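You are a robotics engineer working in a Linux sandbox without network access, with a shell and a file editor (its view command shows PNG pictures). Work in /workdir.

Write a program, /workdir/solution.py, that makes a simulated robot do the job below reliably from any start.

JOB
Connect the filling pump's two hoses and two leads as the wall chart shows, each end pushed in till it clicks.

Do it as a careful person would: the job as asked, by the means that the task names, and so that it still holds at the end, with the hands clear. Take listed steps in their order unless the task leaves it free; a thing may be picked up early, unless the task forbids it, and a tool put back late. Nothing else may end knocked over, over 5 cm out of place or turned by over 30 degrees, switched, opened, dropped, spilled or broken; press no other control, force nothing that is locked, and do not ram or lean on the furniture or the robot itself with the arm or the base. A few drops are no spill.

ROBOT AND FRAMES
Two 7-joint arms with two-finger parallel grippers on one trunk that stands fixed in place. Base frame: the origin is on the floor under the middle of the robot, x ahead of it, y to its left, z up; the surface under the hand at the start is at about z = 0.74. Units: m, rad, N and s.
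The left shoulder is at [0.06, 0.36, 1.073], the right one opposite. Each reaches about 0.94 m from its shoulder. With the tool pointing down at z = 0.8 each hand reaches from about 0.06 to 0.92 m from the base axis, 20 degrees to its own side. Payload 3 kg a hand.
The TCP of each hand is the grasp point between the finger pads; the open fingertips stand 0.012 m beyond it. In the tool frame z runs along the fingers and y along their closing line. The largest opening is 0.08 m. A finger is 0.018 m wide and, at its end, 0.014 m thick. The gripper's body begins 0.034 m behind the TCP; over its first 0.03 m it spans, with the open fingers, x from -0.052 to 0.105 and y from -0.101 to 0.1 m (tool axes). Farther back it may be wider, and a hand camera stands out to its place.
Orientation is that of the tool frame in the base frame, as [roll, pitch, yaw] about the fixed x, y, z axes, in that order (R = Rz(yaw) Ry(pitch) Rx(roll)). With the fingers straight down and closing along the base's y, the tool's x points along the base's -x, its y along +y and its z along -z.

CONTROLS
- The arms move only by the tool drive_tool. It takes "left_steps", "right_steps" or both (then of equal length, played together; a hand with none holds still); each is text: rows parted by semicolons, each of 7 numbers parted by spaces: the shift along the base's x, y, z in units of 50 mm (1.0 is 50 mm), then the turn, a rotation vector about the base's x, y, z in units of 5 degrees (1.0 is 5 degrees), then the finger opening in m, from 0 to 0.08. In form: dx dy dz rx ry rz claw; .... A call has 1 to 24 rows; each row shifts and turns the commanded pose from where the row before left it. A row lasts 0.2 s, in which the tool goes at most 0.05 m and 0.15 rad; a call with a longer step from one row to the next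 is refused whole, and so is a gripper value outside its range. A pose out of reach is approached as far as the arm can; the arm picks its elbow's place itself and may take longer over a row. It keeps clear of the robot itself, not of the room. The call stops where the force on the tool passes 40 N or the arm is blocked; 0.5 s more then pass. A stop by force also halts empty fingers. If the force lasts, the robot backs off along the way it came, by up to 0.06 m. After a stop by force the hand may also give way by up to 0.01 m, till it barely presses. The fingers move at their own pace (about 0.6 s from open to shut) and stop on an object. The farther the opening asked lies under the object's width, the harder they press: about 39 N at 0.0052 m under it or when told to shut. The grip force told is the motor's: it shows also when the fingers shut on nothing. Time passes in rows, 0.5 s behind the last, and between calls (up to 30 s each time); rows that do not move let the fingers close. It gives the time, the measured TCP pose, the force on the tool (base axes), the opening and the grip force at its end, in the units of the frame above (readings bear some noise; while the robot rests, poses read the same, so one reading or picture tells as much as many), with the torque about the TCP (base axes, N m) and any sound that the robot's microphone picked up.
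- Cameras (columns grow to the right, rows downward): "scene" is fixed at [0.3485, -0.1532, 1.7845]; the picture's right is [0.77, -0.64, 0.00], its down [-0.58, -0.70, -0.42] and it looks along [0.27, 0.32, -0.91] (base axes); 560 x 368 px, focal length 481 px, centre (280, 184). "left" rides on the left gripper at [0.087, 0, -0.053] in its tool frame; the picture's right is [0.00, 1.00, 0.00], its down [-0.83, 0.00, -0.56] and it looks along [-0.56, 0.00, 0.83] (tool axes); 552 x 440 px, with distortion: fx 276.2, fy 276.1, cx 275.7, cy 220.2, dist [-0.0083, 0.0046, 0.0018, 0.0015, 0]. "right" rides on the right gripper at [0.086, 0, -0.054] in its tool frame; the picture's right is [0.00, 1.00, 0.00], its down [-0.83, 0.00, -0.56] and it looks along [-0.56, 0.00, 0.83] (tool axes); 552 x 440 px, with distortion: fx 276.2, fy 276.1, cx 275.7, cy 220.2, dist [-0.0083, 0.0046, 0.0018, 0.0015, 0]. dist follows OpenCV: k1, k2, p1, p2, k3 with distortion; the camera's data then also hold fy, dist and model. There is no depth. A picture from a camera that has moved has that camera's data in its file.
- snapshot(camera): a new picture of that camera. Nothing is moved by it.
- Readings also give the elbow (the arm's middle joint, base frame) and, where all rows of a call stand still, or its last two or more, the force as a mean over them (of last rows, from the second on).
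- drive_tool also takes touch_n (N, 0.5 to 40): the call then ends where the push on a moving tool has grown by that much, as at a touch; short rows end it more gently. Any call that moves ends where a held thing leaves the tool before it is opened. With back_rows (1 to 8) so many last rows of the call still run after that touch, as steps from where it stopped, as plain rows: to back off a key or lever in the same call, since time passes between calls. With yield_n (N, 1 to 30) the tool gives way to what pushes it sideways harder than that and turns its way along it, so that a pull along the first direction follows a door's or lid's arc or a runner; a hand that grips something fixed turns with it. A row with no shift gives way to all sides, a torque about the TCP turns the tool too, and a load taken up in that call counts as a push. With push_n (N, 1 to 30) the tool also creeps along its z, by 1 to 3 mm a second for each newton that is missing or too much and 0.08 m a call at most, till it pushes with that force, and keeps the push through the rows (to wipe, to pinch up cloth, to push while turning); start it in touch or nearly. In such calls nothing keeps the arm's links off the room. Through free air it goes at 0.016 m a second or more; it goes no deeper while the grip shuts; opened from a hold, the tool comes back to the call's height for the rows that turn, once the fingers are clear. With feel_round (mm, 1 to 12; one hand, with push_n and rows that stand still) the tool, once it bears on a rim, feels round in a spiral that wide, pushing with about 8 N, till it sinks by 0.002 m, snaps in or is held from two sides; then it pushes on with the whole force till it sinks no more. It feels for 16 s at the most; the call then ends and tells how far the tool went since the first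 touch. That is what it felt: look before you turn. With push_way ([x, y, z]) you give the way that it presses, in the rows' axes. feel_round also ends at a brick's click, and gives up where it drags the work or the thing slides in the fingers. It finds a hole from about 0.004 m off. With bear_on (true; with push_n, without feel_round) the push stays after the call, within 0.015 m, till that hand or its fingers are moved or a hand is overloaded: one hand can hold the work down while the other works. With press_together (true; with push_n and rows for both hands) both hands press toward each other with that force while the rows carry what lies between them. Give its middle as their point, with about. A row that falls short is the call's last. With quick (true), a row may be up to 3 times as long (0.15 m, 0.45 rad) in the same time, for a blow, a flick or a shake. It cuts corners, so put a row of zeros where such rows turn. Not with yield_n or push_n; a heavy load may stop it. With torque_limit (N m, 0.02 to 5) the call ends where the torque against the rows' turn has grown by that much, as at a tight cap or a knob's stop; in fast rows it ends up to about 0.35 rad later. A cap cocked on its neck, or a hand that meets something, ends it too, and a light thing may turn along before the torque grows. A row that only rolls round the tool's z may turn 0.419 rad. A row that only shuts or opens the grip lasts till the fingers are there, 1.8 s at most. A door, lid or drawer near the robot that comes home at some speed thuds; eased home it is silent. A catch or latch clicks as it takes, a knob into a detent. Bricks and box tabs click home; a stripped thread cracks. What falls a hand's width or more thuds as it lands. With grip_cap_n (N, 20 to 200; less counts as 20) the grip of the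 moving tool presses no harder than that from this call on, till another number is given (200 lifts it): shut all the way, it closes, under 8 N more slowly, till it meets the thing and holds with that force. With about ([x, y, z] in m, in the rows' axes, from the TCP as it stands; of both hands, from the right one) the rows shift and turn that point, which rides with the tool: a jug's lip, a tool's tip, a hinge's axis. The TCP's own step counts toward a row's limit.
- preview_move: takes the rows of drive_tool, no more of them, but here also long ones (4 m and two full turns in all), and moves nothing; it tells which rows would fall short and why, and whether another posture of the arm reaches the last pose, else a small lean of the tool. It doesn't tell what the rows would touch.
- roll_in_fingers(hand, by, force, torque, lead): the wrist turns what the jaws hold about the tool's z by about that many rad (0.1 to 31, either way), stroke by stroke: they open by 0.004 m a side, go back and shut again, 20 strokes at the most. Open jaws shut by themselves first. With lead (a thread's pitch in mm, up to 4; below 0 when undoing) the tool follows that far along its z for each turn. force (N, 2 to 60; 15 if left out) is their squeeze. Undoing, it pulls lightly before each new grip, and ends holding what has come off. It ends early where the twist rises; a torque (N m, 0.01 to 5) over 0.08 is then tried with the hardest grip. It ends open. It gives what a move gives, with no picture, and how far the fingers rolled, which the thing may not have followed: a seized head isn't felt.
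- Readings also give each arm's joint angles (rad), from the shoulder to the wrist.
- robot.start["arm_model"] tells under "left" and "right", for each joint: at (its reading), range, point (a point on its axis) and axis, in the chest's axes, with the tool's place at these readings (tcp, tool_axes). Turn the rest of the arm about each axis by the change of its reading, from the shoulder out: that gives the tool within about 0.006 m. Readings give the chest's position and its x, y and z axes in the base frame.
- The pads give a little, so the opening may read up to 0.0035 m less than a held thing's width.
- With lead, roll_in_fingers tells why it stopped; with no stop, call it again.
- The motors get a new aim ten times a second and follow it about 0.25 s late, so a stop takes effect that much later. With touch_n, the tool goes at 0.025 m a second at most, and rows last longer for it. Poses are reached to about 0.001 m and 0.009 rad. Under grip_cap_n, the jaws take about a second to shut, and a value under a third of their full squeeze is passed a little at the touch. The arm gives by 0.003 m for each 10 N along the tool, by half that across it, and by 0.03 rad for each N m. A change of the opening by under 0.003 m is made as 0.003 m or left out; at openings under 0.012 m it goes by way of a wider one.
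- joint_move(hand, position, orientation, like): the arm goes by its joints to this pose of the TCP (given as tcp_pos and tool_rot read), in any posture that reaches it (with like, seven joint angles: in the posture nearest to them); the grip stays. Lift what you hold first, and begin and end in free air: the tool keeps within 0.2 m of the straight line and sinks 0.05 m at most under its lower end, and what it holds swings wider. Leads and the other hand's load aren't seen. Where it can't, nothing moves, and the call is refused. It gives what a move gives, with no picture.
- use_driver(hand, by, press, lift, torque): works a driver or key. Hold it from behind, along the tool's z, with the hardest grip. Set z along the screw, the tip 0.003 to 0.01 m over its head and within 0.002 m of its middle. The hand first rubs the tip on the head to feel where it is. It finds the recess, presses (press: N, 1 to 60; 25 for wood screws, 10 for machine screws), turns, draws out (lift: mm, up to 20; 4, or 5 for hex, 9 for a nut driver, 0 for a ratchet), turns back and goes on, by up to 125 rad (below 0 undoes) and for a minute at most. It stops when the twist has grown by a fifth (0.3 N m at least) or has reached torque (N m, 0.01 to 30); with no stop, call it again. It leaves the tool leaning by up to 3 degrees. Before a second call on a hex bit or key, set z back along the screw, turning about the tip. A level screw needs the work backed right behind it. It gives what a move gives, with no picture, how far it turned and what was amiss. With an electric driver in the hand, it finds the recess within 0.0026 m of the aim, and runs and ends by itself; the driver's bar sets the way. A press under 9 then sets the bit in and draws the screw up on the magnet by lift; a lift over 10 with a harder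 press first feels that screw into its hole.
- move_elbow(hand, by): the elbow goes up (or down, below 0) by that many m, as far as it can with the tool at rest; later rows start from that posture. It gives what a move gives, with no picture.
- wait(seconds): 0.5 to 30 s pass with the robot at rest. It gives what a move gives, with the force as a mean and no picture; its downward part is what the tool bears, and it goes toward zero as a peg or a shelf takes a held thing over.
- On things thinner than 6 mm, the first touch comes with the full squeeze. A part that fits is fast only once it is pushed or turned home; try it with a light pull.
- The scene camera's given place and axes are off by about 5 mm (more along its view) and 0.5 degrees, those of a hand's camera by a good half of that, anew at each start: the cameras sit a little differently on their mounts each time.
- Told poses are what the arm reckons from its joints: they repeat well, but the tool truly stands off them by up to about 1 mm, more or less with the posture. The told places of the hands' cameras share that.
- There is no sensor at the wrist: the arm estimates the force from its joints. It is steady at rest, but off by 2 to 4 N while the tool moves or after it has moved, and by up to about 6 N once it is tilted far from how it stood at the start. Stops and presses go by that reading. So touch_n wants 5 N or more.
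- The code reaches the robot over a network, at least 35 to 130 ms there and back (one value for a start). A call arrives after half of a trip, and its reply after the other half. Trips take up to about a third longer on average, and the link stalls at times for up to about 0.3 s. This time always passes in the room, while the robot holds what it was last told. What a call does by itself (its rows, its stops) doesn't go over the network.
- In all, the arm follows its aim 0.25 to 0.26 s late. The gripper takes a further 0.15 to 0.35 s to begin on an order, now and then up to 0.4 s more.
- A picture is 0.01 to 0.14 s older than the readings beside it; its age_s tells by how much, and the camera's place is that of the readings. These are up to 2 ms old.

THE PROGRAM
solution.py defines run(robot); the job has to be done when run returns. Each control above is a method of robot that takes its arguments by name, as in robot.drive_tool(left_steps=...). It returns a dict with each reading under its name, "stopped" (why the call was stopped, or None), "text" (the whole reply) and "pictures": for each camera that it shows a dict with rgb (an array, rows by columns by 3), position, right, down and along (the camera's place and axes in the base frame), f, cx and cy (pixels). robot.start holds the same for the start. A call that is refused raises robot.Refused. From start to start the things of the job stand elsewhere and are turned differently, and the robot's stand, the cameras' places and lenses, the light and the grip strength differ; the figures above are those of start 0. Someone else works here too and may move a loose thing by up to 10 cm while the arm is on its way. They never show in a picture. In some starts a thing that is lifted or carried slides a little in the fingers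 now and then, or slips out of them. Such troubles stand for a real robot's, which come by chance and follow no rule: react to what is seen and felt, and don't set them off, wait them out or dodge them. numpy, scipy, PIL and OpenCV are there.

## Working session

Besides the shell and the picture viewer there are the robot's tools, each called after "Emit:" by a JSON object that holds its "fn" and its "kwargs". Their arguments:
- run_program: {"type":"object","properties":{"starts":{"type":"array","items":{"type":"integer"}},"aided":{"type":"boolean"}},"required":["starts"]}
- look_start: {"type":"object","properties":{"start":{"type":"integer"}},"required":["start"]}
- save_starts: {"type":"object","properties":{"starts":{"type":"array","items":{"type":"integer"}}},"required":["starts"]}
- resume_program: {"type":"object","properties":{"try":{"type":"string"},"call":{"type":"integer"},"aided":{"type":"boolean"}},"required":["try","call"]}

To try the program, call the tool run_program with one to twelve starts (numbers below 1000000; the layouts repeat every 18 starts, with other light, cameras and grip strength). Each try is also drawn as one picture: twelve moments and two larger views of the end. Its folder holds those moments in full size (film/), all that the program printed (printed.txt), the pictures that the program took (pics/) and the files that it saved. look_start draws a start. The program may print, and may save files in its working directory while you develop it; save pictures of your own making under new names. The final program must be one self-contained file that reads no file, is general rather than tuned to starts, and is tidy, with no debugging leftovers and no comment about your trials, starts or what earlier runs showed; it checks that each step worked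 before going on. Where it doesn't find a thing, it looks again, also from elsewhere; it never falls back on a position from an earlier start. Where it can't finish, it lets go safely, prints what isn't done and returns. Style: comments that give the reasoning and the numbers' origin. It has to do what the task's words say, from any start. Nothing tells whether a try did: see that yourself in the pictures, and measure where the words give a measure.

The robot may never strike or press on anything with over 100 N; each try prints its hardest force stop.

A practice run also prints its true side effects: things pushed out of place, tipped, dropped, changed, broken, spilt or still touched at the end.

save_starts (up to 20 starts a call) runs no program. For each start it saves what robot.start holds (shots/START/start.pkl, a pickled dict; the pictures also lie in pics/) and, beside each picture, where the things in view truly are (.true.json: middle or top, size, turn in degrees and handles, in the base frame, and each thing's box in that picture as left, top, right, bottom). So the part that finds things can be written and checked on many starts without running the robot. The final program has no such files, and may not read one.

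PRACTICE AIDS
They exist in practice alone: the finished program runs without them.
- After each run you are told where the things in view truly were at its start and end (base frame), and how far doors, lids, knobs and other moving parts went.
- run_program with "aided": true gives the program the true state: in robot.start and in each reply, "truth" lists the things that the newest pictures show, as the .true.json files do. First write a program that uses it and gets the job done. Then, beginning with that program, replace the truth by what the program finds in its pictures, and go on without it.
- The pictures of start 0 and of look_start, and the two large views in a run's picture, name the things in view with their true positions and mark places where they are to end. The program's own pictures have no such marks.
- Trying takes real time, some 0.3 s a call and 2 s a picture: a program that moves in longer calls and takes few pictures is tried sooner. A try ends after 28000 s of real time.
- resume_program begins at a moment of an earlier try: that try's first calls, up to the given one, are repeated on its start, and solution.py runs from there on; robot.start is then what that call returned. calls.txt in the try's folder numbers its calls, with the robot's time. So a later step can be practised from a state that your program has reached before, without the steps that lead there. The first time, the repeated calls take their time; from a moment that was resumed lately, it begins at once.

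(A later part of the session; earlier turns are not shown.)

```bash
cd /workdir; wc -l sol.py tail.py solution.py; ls; ls runs | tail -20
```

```text
  1238 sol.py
    73 tail.py
  1311 solution.py
  2622 total
__pycache__
bm.sh
calls.py
cam.py
dev.py
ed.py
kin.py
ld.py
mk.sh
mont.py
parts
pics
rec.py
runs
shots
show.sh
sol.py
solution.py
start0
t1.py
t10.py
t11.py
t12.py
t13.py
t14.py
t15.py
t16.py
t17.py
t18.py
t19.py
t2.py
t20.py
t3.py
t4.py
t5.py
t6.py
t7.py
t8.py
t9.py
tail.py
tr.py
v
009_start18
009_start19
009_start20
009_start21
009_start22
009_start23
009_start24
009_start25
009_start26
010_start19
011_start18
011_start19
011_start20
011_start23
012_start36
012_start37
012_start38
012_start40
012_start41
012_start42
```

```bash
cd /workdir; sed -n 1,520p sol.py
```

```text
"""Connect the filling pump's two hoses and two leads as the wall chart shows.

The devices slide at 4 to 7 N while a plug needs 15 to 20 N, so each device is first slid square
against the rail behind it. Then, end by end, the bench is surveyed with the hand cameras, a plug
is taken from behind, sighted on its socket and pushed in till it clicks. A plug that lies too near
the devices, or on another cord, is first moved to a free spot. Last, devices that stood far from
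the rail are drawn forward again by their plugs, which also proves those plugs fast.

Units: m, rad, N; all places are in the base frame, with the devices' faces looking along -x.
"""
from dataclasses import dataclass, field, replace
from itertools import islice, product

import cv2
import numpy as np
from scipy import ndimage
from scipy.optimize import least_squares
from scipy.spatial.transform import Rotation

X, Y, Z = np.eye(3)
CIRCLE = np.array([[0, np.cos(a), np.sin(a)] for a in np.arange(12) * np.pi / 6])      # round the x axis

# ---------------------------------------------------------------- the things of the job

BENCH_Z = 0.740
BENCH_DEPTH = 0.32              # from its front edge to the faces of devices that stand at the rail
BENCH_HALF_WIDTH = 0.41
SOCKET_Z = BENCH_Z + 0.050      # all eight sockets are at this height
PORT_PITCH = 0.058              # between the pump's sockets
BODY = 0.030                    # length of every plug's eight-sided body
TURN_ROOM = 0.125               # from the faces: the hand (0.117 to the camera's end) can swing round here


@dataclass(eq=False)
class Device:
    name: str
    face_colour: str
    tall: bool                  # the pump and the can reach above the palm's edge, the others don't
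    ports: tuple                # from the robot's left to its right
    sockets: list = field(default_factory=list)
    stood_at: float = None      # x of its face before the robot slid it

    @property
    def middle(self):
        return np.mean([socket.place for socket in self.sockets], 0)


@dataclass(eq=False)
class Socket:
    name: str
    device: Device
    place: np.ndarray = None
    cord: "Cord" = None
    taken: bool = False
    misses: int = 0
    spots: list = field(default_factory=list)       # where its plug has been laid so far


@dataclass(eq=False)
class Cord:
    name: str
    colour: str
    ends: tuple                 # the sockets that it joins, the pump's last
    side: int                   # 1 if it serves a device to the pump's left, -1 if to its right
    radius: float               # of the plug's body, across its flats
    pin: float
    length: float               # between the two bodies
    level: float                # its colour's strength in `likeness`, as measured on a plug
    sockets: list = field(default_factory=list)

    @property
    def is_hose(self):
        return "hose" in self.name

    @property
    def open_sockets(self):
        return [socket for socket in self.sockets if not socket.taken]

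    @property
    def anchor(self):
        """The socket that it already hangs from, if any."""
        return next((socket for socket in self.sockets if socket.taken), None)


def wall_chart():
    """The devices from left to right, and the cords with the sockets that the chart gives them."""
    devices = [Device("can", "grey", True, ("OUTLET",)),
               Device("12 V unit", "black", False, ("DC",)),
               Device("pump", "grey", True, ("POWER", "IN", "OUT", "SWITCH")),
               Device("start box", "yellow", False, ("SIGNAL",)),
               Device("nozzle", "teal", False, ("INLET",))]
    cords = [Cord("black lead", "black", ("12 V unit DC", "pump POWER"), 1, 0.0060, 0.010, 0.34, 0.92),
             Cord("yellow lead", "yellow", ("start box SIGNAL", "pump SWITCH"), -1, 0.0060, 0.014, 0.34, 0.8),
             Cord("blue hose", "blue", ("can OUTLET", "pump IN"), 1, 0.0079, 0.016, 0.52, 1.0),
             Cord("red hose", "red", ("nozzle INLET", "pump OUT"), -1, 0.0079, 0.016, 0.52, 0.9)]
    for device in devices:
        device.sockets = [Socket(f"{device.name} {port}", device) for port in device.ports]
    by_name = {socket.name: socket for device in devices for socket in device.sockets}
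    for cord in cords:
        cord.sockets = [by_name[name] for name in cord.ends]
        for socket in cord.sockets:
            socket.cord = cord
    return devices, cords


class GiveUp(Exception):
    """The job can't be taken further."""


# ---------------------------------------------------------------- geometry of the hand

# A plug is held with the fingers leaning 30 degrees toward its pin. Leaning less, the box on the
# gripper's front would meet the device before the plug is home; leaning more, the camera, which
# trails over the cord, would meet the bench before the fingertips do.
TILT = np.radians(30)
GRIP_BACK = 0.027               # of the TCP behind the body's front; that box reaches 0.0225 ahead

# The parts of a hand as boxes (lowest corner, highest corner) in the tool frame.
HAND_PARTS = np.array([[[-0.009, -0.050, -0.034], [0.009, 0.050, 0.000]],      # fingers
                       [[-0.018, -0.101, -0.105], [0.018, 0.101, -0.034]],     # palm
                       [[-0.052, -0.017, -0.078], [-0.018, 0.017, -0.045]],    # box on its front
                       [[0.018, -0.013, -0.080], [0.106, 0.013, -0.049]],      # camera
                       [[-0.050, -0.050, -0.210], [0.050, 0.050, -0.105]]])    # wrist
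HAND_CORNERS = np.array([corner for part in HAND_PARTS for corner in product(*part.T)])


def heading(yaw):
    return np.stack([np.cos(yaw), np.sin(yaw), np.zeros_like(yaw)], -1)


def wrap(angle):
    return (angle + np.pi) % (2 * np.pi) - np.pi


def attitude(yaw, tilt):
    """The tool's axes with the fingers leaning by `tilt` toward `yaw` and the camera behind them."""
    return Rotation.from_euler("ZY", [yaw, -tilt]).as_matrix() @ np.diag([-1.0, 1.0, -1.0])


def turn_between(first, second):
    return Rotation.from_matrix(second @ first.T).as_rotvec()


def tip_depth(tilt):
    """How far the lowest edge of a fingertip (0.012 beyond the TCP, 0.018 wide) is below the TCP."""
    return 0.012 * np.cos(tilt) + 0.009 * np.sin(tilt)


def distance_to_hand(points, position, rotation):
    local = ((points - position) @ rotation)[:, None]
    outside = np.maximum(np.maximum(HAND_PARTS[:, 0] - local, local - HAND_PARTS[:, 1]), 0)
    return np.linalg.norm(outside, axis=-1).min(initial=np.inf)


class Arm:
    """One arm's joint model. It foretells whether a run of poses keeps clear of the joints' ends."""

    def __init__(self, start, name):
        model = start["arm_model"][name]
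        chest, axes = np.array(start["chest position"]), np.array(start["chest axes"])
        self.rest = np.array(model["at"])
        self.low, self.high = np.array(model["range"]).T
        self.points = chest + np.array(model["point"]) @ axes
        self.axes = np.array(model["axis"]) @ axes
        self.axes /= np.linalg.norm(self.axes, axis=1, keepdims=True)
        self.tcp = chest + np.array(model["tcp"]) @ axes
        self.tool = (np.array(model["tool_axes"]) @ axes).T

    def forward(self, joints):
        """The TCP's position and rotation, and the Jacobian."""
        turns = Rotation.from_rotvec(self.axes * (joints - self.rest)[:, None]).as_matrix()
        rotation, shift, points, axes = np.eye(3), np.zeros(3), [], []
        for point, axis, turn in zip(self.points, self.axes, turns):
            points.append(rotation @ point + shift)
            axes.append(rotation @ axis)
            rotation = rotation @ turn
            shift = points[-1] - rotation @ point
        position = rotation @ self.tcp + shift
        jacobian = np.hstack([np.cross(axes, position - np.array(points)), axes]).T
        return position, rotation @ self.tool, jacobian

    def solve(self, pose, joints, rounds=15):
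        """Joints for the pose by least joint motion, which is how the arm itself follows rows; or None."""
        for _ in range(rounds):
            position, rotation, jacobian = self.forward(joints)
            error = np.append(pose[0] - position, turn_between(rotation, pose[1]))
            if np.linalg.norm(error) < 5e-4:
                return joints
            step = jacobian.T @ np.linalg.solve(jacobian @ jacobian.T + 1e-4 * np.eye(6), error)
            joints = joints + step * min(1, 0.3 / np.abs(step).max())
        return None

    def room(self, joints):
        """The least angle left to any joint's end."""
        return np.minimum(joints - self.low, self.high - joints).min()

    def follow(self, joints, poses):
        """(least room, last joints) on straight ways through the poses; (-1, None) if they are out of reach."""
        least, here = self.room(joints), self.forward(joints)[:2]
        for there in poses:
            shift, turn = there[0] - here[0], turn_between(here[1], there[1])
            count = int(max(np.linalg.norm(shift) / 0.04, np.linalg.norm(turn) / 0.12)) + 1
            for part in np.arange(1, count + 1) / count:
                moved = self.solve((here[0] + part * shift, Rotation.from_rotvec(part * turn).as_matrix() @ here[1]), joints)
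                if moved is None or self.room(moved) < 0:
                    return -1, None
                # Where a short step swings a joint far, the real arm may well go round the other way.
                least = min(least, self.room(moved), 0.55 - np.abs(moved - joints).max())
                joints = moved
            here = there
        return least, joints

    def postures(self, pose):
        """The joints for one pose, with the elbow swung round in steps to either side."""
        seeds = (np.array([0.3, 0.5, 0, 2.1, 0, 0.9, roll]) for roll in (0, -1.5, 1.5))
        first = next((joints for joints in (self.solve(pose, seed, 50) for seed in seeds) if joints is not None), None)
        found = [] if first is None else [first]
        for way in (1, -1) if found else ():
            joints, swing = first, way * np.linalg.svd(self.forward(first)[2])[2][-1]
            for _ in range(10):
                joints = self.solve(pose, joints + 0.4 * swing)
                if joints is None:
                    break
                found.append(joints)
                free = np.linalg.svd(self.forward(joints)[2])[2][-1]       # the motion that leaves the tool at rest
                swing = free * np.sign(free @ swing)
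        middle = (self.low + self.high) / 2
        return [middle + wrap(joints - middle) for joints in found]

    def posture(self, poses):
        """(room, joints) of the posture at the first pose from which the others are best reached."""
        # The arm is most cramped where the hand is lowest, so the elbow's place is chosen there.
        lowest = int(np.argmin([pose[0][2] for pose in poses]))
        best = 0, None
        for joints in sorted(self.postures(poses[lowest]), key=lambda joints: abs(joints[2])):
            if self.room(joints) > best[0]:
                room = self.follow(joints, poses[lowest + 1:])[0]
                before, first = self.follow(joints, poses[:lowest][::-1]) if room > best[0] else (-1, None)
                best = max(best, (min(room, before), first), key=lambda choice: choice[0])
            if best[0] > 0.25:
                break
        return best


# ---------------------------------------------------------------- moving

class Hand:
    """One hand: its latest readings, its moves and its camera."""

    def __init__(self, robot, name):
        self.robot, self.name = robot, name
        self.side = 1 if name == "left" else -1
        self.arm = Arm(robot.start, name)
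        self.opening = 0.08
        self.lens_offset = np.zeros(3)
        self.read(robot.start)

    def read(self, reply):
        self.position = np.array(reply[self.name + "_tcp_pos"])
        self.rotation = Rotation.from_euler("xyz", reply[self.name + "_tool_rot"]).as_matrix()
        self.joints = np.array(reply[self.name + "_joint angles"])
        self.gap = reply[self.name + "_finger_gap"]
        self.stopped = bool(reply.get("stopped"))

    def shift(self, shift, turn=np.zeros(3), step=0.045, **options):
        """Go straight by `shift`, `step` a row. Returns whether a click was heard."""
        return drive({self: (shift, turn)}, step, **options)

    def move(self, position, rotation=None, **options):
        turn = np.zeros(3) if rotation is None else turn_between(self.rotation, rotation)
        return self.shift(position - self.position, turn, **options)

    def is_at(self, position, tolerance=0.005):
        return np.linalg.norm(self.position - position) < tolerance

    def settle(self, position, rotation):
        """Poses are reached to about 1 mm; a second and third go takes most of that away."""
        for _ in range(3):
            self.move(position, rotation, step=0.01)
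            if np.abs(self.position - position)[1:].max() < 0.0004:
                break

    def jump(self, pose, joints):
        """Go to a pose in free air: by the joints, to arrive in the given posture, or failing that straight."""
        if joints is not None:
            try:
                turn = Rotation.from_matrix(pose[1]).as_euler("xyz")
                return self.read(self.robot.joint_move(hand=self.name, position=pose[0].tolist(),
                                                       orientation=turn.tolist(), like=joints.tolist()))
            except self.robot.Refused:
                pass
        self.move(*pose)

    def enter(self, poses):
        """Go to the first pose, high over the bench, in a posture that suits the others."""
        room = self.arm.follow(self.joints, poses)[0]
        better, joints = self.arm.posture(poses) if room < 0.2 else (room, None)
        self.jump(poses[0], joints if better > room else None)

    def rock(self, force):
        """Push along x while rocking 4 mm up and down and 2 mm aside. Returns whether a click was heard."""
        ways = 0.001 * np.repeat([Z, -Z, Z, Y, -Y, Y], [4, 8, 4, 2, 4, 2], 0)
        rows = ";".join(row_text(way, np.zeros(3), self.opening) for way in ways)
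        reply = self.robot.drive_tool(**{self.name + "_steps": rows}, push_n=force, push_way=X.tolist())
        self.read(reply)
        return heard_click(reply)

    def reaches(self, poses):
        """Whether the robot itself foresees no trouble on straight ways through the poses."""
        ways = zip([(self.position, self.rotation)] + poses, poses)
        rows = ";".join(row_text(there[0] - here[0], turn_between(here[1], there[1]), self.opening) for here, there in ways)
        reply = self.robot.preview_move(**{self.name + "_steps": rows})
        self.on_preview(reply)
        return True

    def on_preview(self, reply): pass

    def set_fingers(self, opening):
        self.opening = opening
        self.shift(np.zeros(3), rest=3)

    def look(self):
        return View(self.robot.snapshot(camera=self.name)["pictures"][self.name], self.lens_offset)


def heard_click(reply):
    return any(line.startswith("heard") and ("snap" in line or "click" in line) for line in reply["text"].splitlines())


def row_text(shift, turn, opening):
    return " ".join(f"{value:.5f}" for value in (*shift / 0.05, *np.degrees(turn) / 5, opening))


def drive(ways, step=0.045, rest=0, **options):
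    """Take each hand straight by its (shift, turn), all together. Returns whether a click was heard."""
    count = int(max(max(np.linalg.norm(shift) / step, np.linalg.norm(turn) / 0.13) for shift, turn in ways.values())) + 1
    shares = [1 / count] * count + [0] * rest
    clicked = False
    for first in range(0, len(shares), 24):
        rows = {hand.name + "_steps": ";".join(row_text(share * shift, share * turn, hand.opening)
                                               for share in shares[first:first + 24])
                for hand, (shift, turn) in ways.items()}
        reply = next(iter(ways)).robot.drive_tool(**rows, **options)
        clicked |= heard_click(reply)
        for hand in ways:
            hand.read(reply)
        if reply["stopped"]:
            break
    return clicked


# ---------------------------------------------------------------- seeing

class View:
    """A hand camera's picture, with the camera's place corrected by `offset` (in its own axes)."""

    def __init__(self, picture, offset):
        self.rgb = picture["rgb"].astype(np.float32)
        self.axes = np.array([picture["right"], picture["down"], picture["along"]], float)
        self.origin = np.array(picture["position"], float) + offset @ self.axes
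        self.focal = np.array([picture["f"], picture.get("fy", picture["f"])])
        self.centre = np.array([picture["cx"], picture["cy"]])
        self.dist = np.array(picture.get("dist", np.zeros(5)), float)
        # In the logarithm, a contrast is the same in bright and in dim light.
        self.log_grey = np.log(cv2.GaussianBlur(self.rgb.mean(2), (0, 0), 0.7) + 4)

    def project(self, points):
        """Pixel (column, row) of each point; points behind the camera fall outside the picture."""
        local = (np.asarray(points) - self.origin) @ self.axes.T
        x, y = np.moveaxis(local[..., :2] / np.maximum(local[..., 2:], 1e-3), -1, 0).clip(-2, 2)
        k1, k2, p1, p2, k3 = self.dist
        r = x * x + y * y
        s = 1 + r * (k1 + r * (k2 + r * k3))
        bent = [x * s + 2 * p1 * x * y + p2 * (r + 2 * x * x), y * s + p1 * (r + 2 * y * y) + 2 * p2 * x * y]
        return np.stack(bent, -1) * self.focal + self.centre

    def sample(self, image, points):
        """The image's values at a two-dimensional array of points in the room."""
        uv = self.project(points).astype(np.float32)
        return cv2.remap(image, uv[..., 0], uv[..., 1], cv2.INTER_LINEAR, borderMode=cv2.BORDER_REPLICATE)

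    def pixel_size(self, point):
        return (point - self.origin) @ self.axes[2] / self.focal[0]

    def shows(self, points):
        """Whether the points are in the part of the picture that the hand's own fingers leave free."""
        u, v = np.moveaxis(self.project(points), -1, 0)
        return (u > 3) & (u < self.rgb.shape[1] - 4) & (v > 3) & (v < PAD_ROW - 16)


def lattice(xs, ys, zs):
    """A two-dimensional array of points; one of the three coordinates is a single number."""
    return np.squeeze(np.stack(np.meshgrid(xs, ys, zs, indexing="ij"), -1))


# A camera that sits exactly as told shows the outer tip corners of the wide-open pads in this row
# and this far apart (px), at this depth (m).
PAD_ROW, PAD_SPAN, PAD_DEPTH = 301.5, 281.0, 0.098


def pad_corner(grey, outward):
    """Pixel of the outer corner at the tip of one black finger pad."""
    steps = np.arange(5.0, 23.0)
    # Points on the tip edge and on the slanting outer edge, each with the way out of the pad.
    edges = [(np.outer(steps, [-outward, 0]), np.array([0, -1.0])),
             (np.outer(steps + 5, [0.53 * outward, 1]), np.array([outward, 0.0]))]

    def brightness(corner, edge, out):
        uv = corner[..., None, :] + edge[0] + np.asarray(out)[..., None, None] * edge[1]
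        return ndimage.map_coordinates(grey, [uv[..., 1], uv[..., 0]], order=1).mean(-1)

    span = np.arange(-24.0, 25.0)
    corners = np.stack(np.meshgrid(grey.shape[1] / 2 + outward * PAD_SPAN / 2 + span, PAD_ROW + span), -1)
    rise = np.prod([np.log(brightness(corners, e, 2) / brightness(corners, e, -2)).clip(0) for e in edges], 0)
    corner = corners[np.unravel_index(rise.argmax(), rise.shape)]
    across = np.arange(-4, 4.1, 0.25)
    for edge in edges * 2:
        profile = brightness(corner, edge, across)
        half = (profile[:4].mean() + profile[-4:].mean()) / 2
        corner = corner + edge[1] * np.interp(half, np.maximum.accumulate(profile), across)
    return corner


def lens_offset(views):
    """How far a camera sits off its told place (some 3 mm), from where it sees its own finger pads."""
    # In the lightest of several pictures only the pads stay dark, whatever lay behind them.
    grey = np.max([cv2.GaussianBlur(v.rgb.mean(2), (0, 0), 0.6) / np.median(v.rgb) for v in views], 0) + 0.02
    one, other = pad_corner(grey, -1), pad_corner(grey, 1)
    view = views[0]
    seen = np.append(((one + other) / 2 - view.centre) / view.focal, 1) * PAD_SPAN / (other[0] - one[0])
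    told = np.array([0, (PAD_ROW - view.centre[1]) / view.focal[1], 1])
    return PAD_DEPTH * (told - seen)


# A circle on a socket's nut: outside the widest hole (9 mm), inside the nut's flats (16 mm).
NUT_RING = 0.0062 * CIRCLE


def hole_score(view, points):
    """How much darker each point is than nearly all of the nut that would ring a socket there."""
    ring = np.sort([view.sample(view.log_grey, points + r) for r in NUT_RING], 0)
    return ring[1] - view.sample(view.log_grey, points)


def face_colour(views, place):
    view = min(views, key=lambda v: abs(v.origin[1] - place[1]))
    beside = place + lattice(0, [-0.023, -0.019, -0.015, 0.015, 0.019, 0.023], [-0.004, 0, 0.004])
    bench = np.median(view.rgb[:100], (0, 1))
    r, g, b = np.median(view.sample(view.rgb, beside), (0, 1)) / bench
    if b < 0.55 * g:
        return "yellow"
    if r < 0.6 * g:
        return "teal"
    return "black" if g < 0.45 else "grey"


def find_holes(views):
    """(place, face colour) of all that looks like a socket, the likeliest first.

    Letters and screws can pass for one in a single picture, but they are at other heights, so
    pictures taken from different places don't agree on where they cut the sockets' plane."""
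    xs, ys = np.arange(0.52, 0.92, 0.0015), np.arange(-0.45, 0.75, 0.0015)
    grid = lattice(xs, ys, SOCKET_Z)
    total, seen = np.zeros((2,) + grid.shape[:2])
    for view in views:
        near = np.abs(ys - view.origin[1]) < 0.2
        score = hole_score(view, grid[:, near])
        score = 0.3 * score + 0.7 * ndimage.maximum_filter(score, (5, 3))     # views may disagree by 2 mm
        shown = view.shows(grid[:, near])
        total[:, near] += shown * score.clip(0, 0.8)
        seen[:, near] += shown
    score = ndimage.gaussian_filter(total / np.maximum(seen, 2), 0.8)
    peaks = np.argwhere((score == ndimage.maximum_filter(score, 15)) & (score > 0.25))
    return [(grid[i, j], face_colour(views, grid[i, j])) for i, j in sorted(peaks, key=lambda p: -score[tuple(p)])]


def sight_hole(view, expected):
    """The middle of the hole within 6 mm of `expected`, from close by; None if there is none."""
    span = np.arange(-0.012, 0.012, 0.00025)
    grid = expected + lattice(0, span, span)
    off = np.linalg.norm(grid - expected, axis=-1)
    score = np.where(off < 0.006, ndimage.gaussian_filter(hole_score(view, grid), 3), 0)
    if score.max() < 0.3:
        return None
    middle = grid[np.unravel_index(score.argmax(), score.shape)]
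    grey = np.exp(view.sample(view.log_grey, grid))
    for _ in range(3):
        off = np.linalg.norm(grid - middle, axis=-1)
        dark, light = np.median(grey[off < 0.001]), np.percentile(grey[(off > 0.0055) & (off < 0.007)], 25)
        weight = np.clip((light - grey) / (light - dark) * 2.5 - 1, 0, 1) * (off < 0.0058)
        patches = ndimage.label(weight > 0)[0]      # the black finger pads may show close beside it
        weight *= patches == patches.flat[off.argmin()]
        middle = np.tensordot(weight, grid, 2) / weight.sum()
    return middle


def likeness(rgb, cord, light):
    """0 to 1: how like the cord white-balanced pixels are, with 0.5 at its edge.

    `light` is the bench's brightness at the spot, so that shadows count for nothing."""
    r, g, b = np.moveaxis(rgb, -1, 0)
    excess = {"red": r - np.maximum(g, b), "blue": b - r, "yellow": np.minimum(r, g) - b,
              "black": light - rgb.max(-1)}[cord.colour]
    return np.clip((excess / light / cord.level - 0.25) / 0.4, 0, 1).astype(np.float32)


@dataclass(eq=False)
class Plug:
    """A plug that lies flat on the bench."""
    cord: Cord
    centre: np.ndarray          # of its body
    yaw: float                  # the way its pin points
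    fit: float = 1.0            # the share of its outline that the worst picture bears out

    def outside(self, view, pixels):
        """How far (m) the pixels lie outside the outline of the body and the strain relief behind it."""
        axes = Rotation.from_euler("Z", self.yaw).as_matrix()
        body = 1.04 * self.cord.radius      # midway between the flats and the corners
        front = BODY / 2 + 0.0005           # in a picture the colour bleeds a little beyond the edge
        distances = []
```

```bash
cd /workdir; sed -n 520,880p sol.py
```

```text
        distances = []
        for part in (((front, body), (-BODY / 2, body)), ((-BODY / 2, 0.0043), (-BODY / 2 - 0.007, 0.003))):
            rims = np.vstack([along * X + radius * CIRCLE for along, radius in part])
            hull = view.project(self.centre + rims @ axes.T)
            hull = hull[cv2.convexHull(hull.astype(np.float32), returnPoints=False)[:, 0]]
            normals = (np.roll(hull, -1, 0) - hull)[:, ::-1] * [1, -1]
            normals /= np.linalg.norm(normals, axis=1, keepdims=True)
            distances.append((pixels @ normals.T - (hull * normals).sum(1)).max(1))
        return np.min(distances, 0) * view.pixel_size(self.centre)

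    def evidence(self, view, cords):
        """The pixels round the plug, how like its colour they are, and how far they can be trusted."""
        span = np.arange(-0.032, 0.032, 0.0008)
        points = self.centre + lattice(span, span, 0) @ view.axes
        pixels = view.project(points).reshape(-1, 2)
        ground = self.centre + lattice(*[np.arange(-0.035, 0.036, 0.005)] * 2, -self.cord.radius)
        bench = np.percentile(view.sample(view.rgb, ground), 60, (0, 1))
        near = (self.outside(view, pixels) < 0.006) & view.shows(points).ravel()
        pixels, rgb = pixels[near], view.sample(view.rgb, points).reshape(-1, 3)[near] / bench
        # Where another cord shows, it may lie over the plug. Black can't be told from shade so simply.
        hidden = np.max([likeness(rgb, cord, 1) for cord in cords if cord is not self.cord and cord.colour != "black"], 0)
        # Shade and the cord blur the plug's rear; its front edge is clean, so that counts most.
        front = view.project(self.centre + BODY / 2 * heading(self.yaw))
        weight = np.where(np.linalg.norm(pixels - front, axis=1) * view.pixel_size(self.centre) < 0.012, 1, 0.4)
        return pixels, likeness(rgb, self.cord, 1), weight * (1 - hidden)

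    def refined(self, views, cords):
        """The pose whose outline best matches the cord's colour in the views."""
        seen = [(view, *self.evidence(view, cords)) for view in views
                if view.shows(self.centre + lattice([-0.015, 0.015], [-0.015, 0.015], 0)).all()]
        if not seen:
            return Plug(self.cord, self.centre, self.yaw, fit=0)

        def posed(values):
            x, y, swing = values / 1000     # in mm, as the solver likes its unknowns near 1
            return Plug(self.cord, self.centre + [x, y, 0], self.yaw + 2 * swing / BODY)

        def outlines(values):
            for view, pixels, like, trust in seen:
                blur = max(0.0016, 2 * view.pixel_size(self.centre))
                yield np.clip(0.5 - posed(values).outside(view, pixels) / blur, 0, 1), like, trust

        def misfit(values):
            return np.concatenate([(outline - like) * trust for outline, like, trust in outlines(values)])

        values = least_squares(misfit, np.zeros(3), xtol=0.01, ftol=1e-3, max_nfev=25).x
        plug = posed(values)
        plug.fit = min(np.minimum(outline, like) @ trust / (np.maximum(outline, like) @ trust + 1e-6)
                       for outline, like, trust in outlines(values))
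        return plug


class Bench:
    """The cords as seen from above, each colour on its own map."""
    CELL = 0.001

    def __init__(self, views, cords, face_x, middle_y):
        self.views, self.face_x, self.middle_y = views, face_x, middle_y
        xs = np.arange(face_x - BENCH_DEPTH + 0.004, face_x - 0.002, self.CELL)
        ys = middle_y + np.arange(-BENCH_HALF_WIDTH - 0.04, BENCH_HALF_WIDTH + 0.04, self.CELL)
        self.corner = np.array([xs[0], ys[0]])
        grid = lattice(xs, ys, BENCH_Z + 0.005)
        nearest = np.full(grid.shape[:2], np.inf)
        self.rgb = np.ones(grid.shape, np.float32)
        for view in views:
            shown = view.shows(grid)
            flat = view.sample(cv2.GaussianBlur(view.rgb, (0, 0), 0.6), grid)
            distance = np.where(shown, np.linalg.norm(grid - view.origin, axis=-1), np.inf)
            better = distance < nearest
            self.rgb[better] = flat[better] / np.median(flat[shown][::7], 0)
            nearest = np.minimum(nearest, distance)
        # A closing wider than any plug leaves the bare bench with its shadows.
        light = cv2.morphologyEx(cv2.blur(self.rgb.min(2), (3, 3)), cv2.MORPH_CLOSE, np.ones((31, 31), np.uint8))
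        light = np.maximum(cv2.blur(light, (7, 7)), 0.4)
        self.maps = {cord: likeness(self.rgb, cord, light) for cord in cords}

    def read(self, image, points):
        index = (np.asarray(points)[..., :2] - self.corner) / self.CELL
        return ndimage.map_coordinates(image, np.moveaxis(index, -1, 0), order=1)

    def others(self, cord):
        return np.max([image for other, image in self.maps.items() if other is not cord], 0)

    def find_plugs(self, cord):
        """The cord's loose plugs: bodies wider than the cord, with it behind and none of it ahead."""
        image = self.maps[cord]
        thickness = cv2.distanceTransform((image > 0.5).astype(np.uint8), cv2.DIST_L2, 3) * self.CELL
        fitting = (thickness > 0.62 * cord.radius) & (ndimage.maximum_filter(thickness, 31) < 2 * cord.radius)
        places = self.corner + 2 * self.CELL * np.argwhere(fitting[::2, ::2])
        places = places[np.abs(places[:, 1] - self.middle_y) < BENCH_HALF_WIDTH - 0.008]
        yaws = np.radians(np.arange(0, 360, 10))

        def zone(along, asides):
            """The map's mean over a patch, for each place and each yaw."""
            a, b = (values.reshape(-1, 1, 1, 1) for values in np.meshgrid(np.linspace(*along, 6), asides))
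            return self.read(image, places[:, None] + (a * heading(yaws) + b * heading(yaws + np.pi / 2))[..., :2]).mean(0)

        body, rim = (-0.013, 0.013), cord.radius - np.array([0.001, 0.002])
        scores = (np.minimum(zone(body, rim), zone(body, -rim))
                  - 0.8 * zone(body, np.outer([-1, 1], cord.radius + np.array([0.004, 0.007])))
                  - 0.6 * zone((0.018, 0.030), (-0.003, 0, 0.003)) + 0.3 * zone((-0.030, -0.018), (-0.001, 0.001)))
        plugs = []
        while len(plugs) < len(cord.open_sockets) and scores.max(initial=0) > 0.5:
            best, way = np.unravel_index(scores.argmax(), scores.shape)
            plug = Plug(cord, np.append(places[best], BENCH_Z + cord.radius), yaws[way]).refined(self.views, self.maps)
            if plug.fit > 0.5:      # true plugs reach 0.6 to 0.9, a plain stretch of hose 0.4
                plugs.append(plug)
            away = places - places[best]
            scores[(np.abs(away @ heading(yaws[way])[:2]) < 0.03) & (np.abs(away @ heading(yaws[way] + np.pi / 2)[:2]) < 0.01)] = 0
        return plugs

    def trace(self, plug, step=0.008):
        """(distance from the body's middle, place, way toward the plug) along the cord behind a plug."""
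        image = cv2.GaussianBlur(self.maps[plug.cord], (0, 0), 1.5)
        place, yaw, trail = plug.centre - BODY / 2 * heading(plug.yaw), plug.yaw, []
        for distance in np.arange(BODY / 2 + step, 0.25, step):
            turns = np.radians(np.arange(-40, 41, 4))
            ahead = place - heading(yaw + turns)[:, None] * np.arange(0.004, 0.021, 0.004)[:, None]
            score = self.read(image, ahead).mean(1) - 0.1 * np.abs(turns)
            if score.max() < 0.15:
                break
            yaw += turns[score.argmax()]
            place = place - step * heading(yaw)
            if self.read(image, place[None])[0] > 0.35:
                trail.append((distance, place, yaw))
        return trail

    def covered(self, image, place, yaw, along, aside):
        """The fullest spot of a map under two strips, one to each side of the line through `place`."""
        a, b = np.meshgrid(np.linspace(*along, 9), np.outer([-1, 1], np.linspace(*aside, 8)))
        return self.read(image, place + a[..., None] * heading(yaw) + b[..., None] * heading(yaw + np.pi / 2)).max()

    def lies_free(self, plug):
        """Whether a cord shows without a break from its loose plug to near its anchor, so that nothing lies across it."""
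        pieces = ndimage.label(self.maps[plug.cord] > 0.45, np.ones((3, 3)))[0]
        piece = pieces[tuple(((plug.centre[:2] - self.corner) / self.CELL).astype(int))]
        places = self.corner + self.CELL * np.argwhere(pieces == piece)
        # Near a socket the cord is off the bench, and pictures from different places don't join up.
        return piece > 0 and (plug.cord.side * (places[:, 1] - plug.cord.anchor.place[1])).max() > -0.04

    def tail_x(self, cord):
        """The mean x of that part of a cord which lies on the far side of the pump's middle."""
        places = self.corner + self.CELL * np.argwhere(self.maps[cord] > 0.5)
        return np.average(places[:, 0], weights=0.01 + (cord.side * (places[:, 1] - self.middle_y) < 0))

    def crowding(self, cord, spots, yaw, along):
        """By how much other cords come nearer than the fingers need to the lines through the spots."""
        clear = cv2.distanceTransform((self.others(cord) < 0.5).astype(np.uint8), cv2.DIST_L2, 3) * self.CELL
        gaps = [self.read(clear, spots + distance * heading(yaw)) for distance in np.linspace(*along, 6)]
        return np.mean(np.maximum(0.042 - np.array(gaps), 0) ** 2, 0) ** 0.5

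    def free_spots(self, socket, near):
        """(place, yaw) at which to lay the plug for a socket, the best first and none tried before."""
        cord = socket.cord
        # Any farther out, the cord's bow would reach over the bench's front edge.
        spots = lattice(self.face_x - np.arange(TURN_ROOM, 0.21 if cord.anchor else 0.19, 0.005),
                        self.middle_y + cord.side * np.arange(0.01, 0.36, 0.005), BENCH_Z + cord.radius).reshape(-1, 3)
        cost = np.linalg.norm(spots - near, axis=1) + 0.3 * np.linalg.norm(spots - socket.place, axis=1)
        if cord.anchor:     # the cord must still reach, with some to spare for its bends
            cost += 20 * np.maximum(np.linalg.norm(spots - cord.anchor.place, axis=1) - cord.length + 0.05, 0)
        for tried in socket.spots:
            cost += 0.2 * (np.linalg.norm(spots - tried, axis=1) < 0.03)
        # The pin is to point away from the rest of the cord, and a little toward the devices.
        yaws = np.radians([-75, -45] if cord.anchor else [70, 40]) * cord.side
        costs = np.array([cost + 15 * self.crowding(cord, spots, yaw, (-0.045, 0.03)) + 0.01 * index
                          for index, yaw in enumerate(yaws)])
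        while costs.min() < np.inf:
            way, best = np.unravel_index(costs.argmin(), costs.shape)
            yield spots[best], yaws[way]
            costs[way, np.linalg.norm(spots - spots[best], axis=1) < 0.02] = np.inf


# ---------------------------------------------------------------- the job

HIGH = 1.01                     # fingertips clear of the tallest thing, the nozzle's pipe (0.966)
CARRY = BENCH_Z + 0.075         # a carried plug clears the cords that hang from the sockets
SEATED = np.array([-GRIP_BACK, 0, 0.009])       # from a socket to the TCP that holds its seated plug
TIPS = (-0.010, 0.012)          # the stretch along a grip over which its fingertips are lower than a hose


@dataclass(eq=False)
class Grip:
    place: np.ndarray           # of the TCP when the fingertips are on the bench
    yaw: float
    tilt: float
    opening: float
    behind: float = 0.0         # along the cord from the body's middle
    skew: float = 0.0           # of the hand against the cord
    raised: float = 0.0         # how far the fingertips stay above the bench

    @property
    def rotation(self):
        return attitude(self.yaw, self.tilt)


def true_grip(plug, skew=0.0):
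    place = np.append((plug.centre - (GRIP_BACK - BODY / 2) * heading(plug.yaw))[:2], BENCH_Z + tip_depth(TILT))
    return Grip(place, wrap(plug.yaw + skew), TILT, 2 * plug.cord.radius + 0.009 + 0.03 * abs(skew))


class Job:
    def __init__(self, robot):
        self.robot = robot
        self.hands = [Hand(robot, "left"), Hand(robot, "right")]
        self.devices, self.cords = wall_chart()
        self.sockets = [socket for device in self.devices for socket in device.sockets]
        self.face_x = self.middle_y = self.bench = None
        self.failed_grips = []

    def work(self):
        self.calibrate()
        self.line_up()
        for _ in range(45):
            self.survey()
            if all(socket.taken for socket in self.sockets):
                break
            self.next_step()
        self.put_back()

    # ------------------------------------------------------------ looking

    def sweep(self, x, z, tilt, left_ys, apart):
        """Pictures from both hands, which go along the bench side by side with open fingers."""
        views = {hand: [] for hand in self.hands}
        rotation = attitude(0, tilt)
        for y in left_ys:
            ways = {}
            for hand, hand_y in zip(self.hands, (y, y - apart)):
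                hand.opening = 0.08
                ways[hand] = np.array([x, hand_y, z]) - hand.position, turn_between(hand.rotation, rotation)
            drive(ways)
            for hand in self.hands:
                views[hand].append(hand.look())
        return views

    def sweep_faces(self, x=0.58, z=0.96):
        # From here the smallest hole (4 mm) is about four pixels wide, and each is in three pictures.
        return self.sweep(x, z, np.radians(25), (0.56, 0.44, 0.32, 0.20), 0.44)

    def calibrate(self):
        self.face_views = []
        for hand, views in self.sweep_faces().items():
            hand.lens_offset = lens_offset(views)
            for view in views:
                view.origin += hand.lens_offset @ view.axes
            self.face_views += views

    def find_sockets(self):
        """Update the place of every open socket; the devices are told by their faces and their order."""
        for x, z in ((0.58, 0.96), (0.62, 0.97), (0.53, 0.95)):
            views = self.face_views or sum(self.sweep_faces(x, z).values(), [])
            self.face_views = None
            places = self.name_holes(find_holes(views))
            if places is not None:
                for socket, place in places.items():
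                    socket.place = place
                return
        raise GiveUp("not every socket could be found")

    def name_holes(self, holes):
        can, unit, pump, box, nozzle = self.devices
        places = {}
        for device in (unit, box, nozzle, can, pump):
            wanted = [socket for socket in device.sockets if not socket.taken]
            found = [place for place, colour in holes if colour == device.face_colour]
            if device.face_colour == "grey":
                left, right = (places.get(d.sockets[0], d.sockets[0].place)[1] for d in (unit, box))
                low, high = (left + 0.06, left + 0.3) if device is can else (right + 0.05, left - 0.05)
                found = [place for place in found if low < place[1] < high]
            found = sorted(found[:len(wanted)], key=lambda place: -place[1])
            if len(found) < len(wanted):
                return None
            pitches = np.diff([device.sockets.index(socket) for socket in wanted]) * PORT_PITCH
            if any(abs(np.linalg.norm(a - b) - pitch) > 0.006 for a, b, pitch in zip(found, found[1:], pitches)):
                return None
            places.update(zip(wanted, found))
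        return places

    def survey(self):
        views = self.sweep(self.face_x - BENCH_DEPTH + 0.08, BENCH_Z + 0.29, np.radians(6),
                           self.middle_y + np.array([0.11, 0.31]), 0.42)
        self.bench = Bench(sum(views.values(), []), self.cords, self.face_x, self.middle_y)

    # ------------------------------------------------------------ the hands' places

    def hand_for(self, y):
        return self.hands[0] if y > 0.05 else self.hands[1]

    def above(self, place, rotation):
        """A pose in free air from which the hand can go straight down toward `place`."""
        limit = (self.face_x or place[0] + 0.05) - 0.16
        return np.array([min(place[0], limit), place[1], HIGH]), rotation

    def rise(self, hand):
        """Back up to free air, and out of any cramped posture."""
        hand.move(*self.above(hand.position, hand.rotation))
        pose = hand.position.copy(), attitude(0, 0)
        hand.jump(pose, hand.arm.posture([pose])[1])

    def make_way(self, worker):
        for hand in self.hands:
            pose = np.array([0.36, 0.52 * hand.side, 1.06]), attitude(0, 0)
            if hand is not worker and not hand.is_at(pose[0], 0.02):
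                hand.move(*pose)

    # ------------------------------------------------------------ the devices

    def line_up(self):
        """Slide all devices square against the rail, and learn where their faces then are."""
        self.find_sockets()
        front = {device: device.middle[0] for device in self.devices}
        for device in self.devices:
            device.stood_at = front[device]
        loose = list(self.devices)
        for force in (14, 18, 22):      # the first is twice what any device slides at
            while loose:
                # The palm is wider than a device, so none may be pushed far behind its neighbours.
                device = min(loose, key=front.get)
                index = self.devices.index(device)
                beside = [d for d in self.devices[max(index - 1, 0):index + 2] if d is not device and d in loose]
                limit = min([front[d] + (0.016 if d.tall else 0.032) for d in beside] + [front[device] + 0.13])
                before = front[device]
                front[device], stopped = self.push(device, before, limit, force)
                if stopped or not before + 0.003 < front[device] < device.stood_at + 0.12:
                    loose.remove(device)
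            # One that stopped short of the others has caught on something: it gets another push.
            self.face_x = float(np.median(list(front.values())))
            loose = [device for device in self.devices if front[device] < self.face_x - 0.003]
            self.find_sockets()
            if not loose:
                break
        else:
            raise GiveUp("the devices would not line up at the rail")
        self.middle_y = np.mean([device.middle[1] for device in self.devices])
        self.keep_in_line()

    def keep_in_line(self):
        """Push back any device with an open socket that the latest pictures show off the rail."""
        for _ in range(3):
            # Seen from above, a socket's x is good to about 3 mm.
            strays = {socket.device for socket in self.sockets if socket.place[0] < self.face_x - 0.005}
            for device in sorted(strays, key=lambda device: device.middle[0]):
                self.push(device, min(socket.place[0] for socket in device.sockets), self.face_x + 0.012, 14)
            if not strays:
                break
            self.find_sockets()
        for socket in self.sockets:
            socket.place[0] = self.face_x

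    def push(self, device, front, limit, force):
        """Push a device back with a fingertip to each side of its middle. Returns (its face's x, whether it stopped)."""
        # Leaning 42 degrees, the fingertips lead all else on the hand, 0.0147 ahead of the TCP. They
        # meet the face at the sockets' height, too low to tip the can, or else just over the plugs.
        lead, rotation = 0.0147, attitude(0, np.radians(42))
        plugged = any(socket.taken for socket in device.sockets)
        start = np.array([front - lead - 0.025, device.middle[1], SOCKET_Z + (0.042 if plugged else 0.018)])
        hand = self.hand_for(start[1])
        self.make_way(hand)
        top = self.above(start, rotation)
        hand.enter([top, (start - 0.03 * X, rotation), (start + 0.1 * X, rotation)])
        hand.opening = 0.03
```

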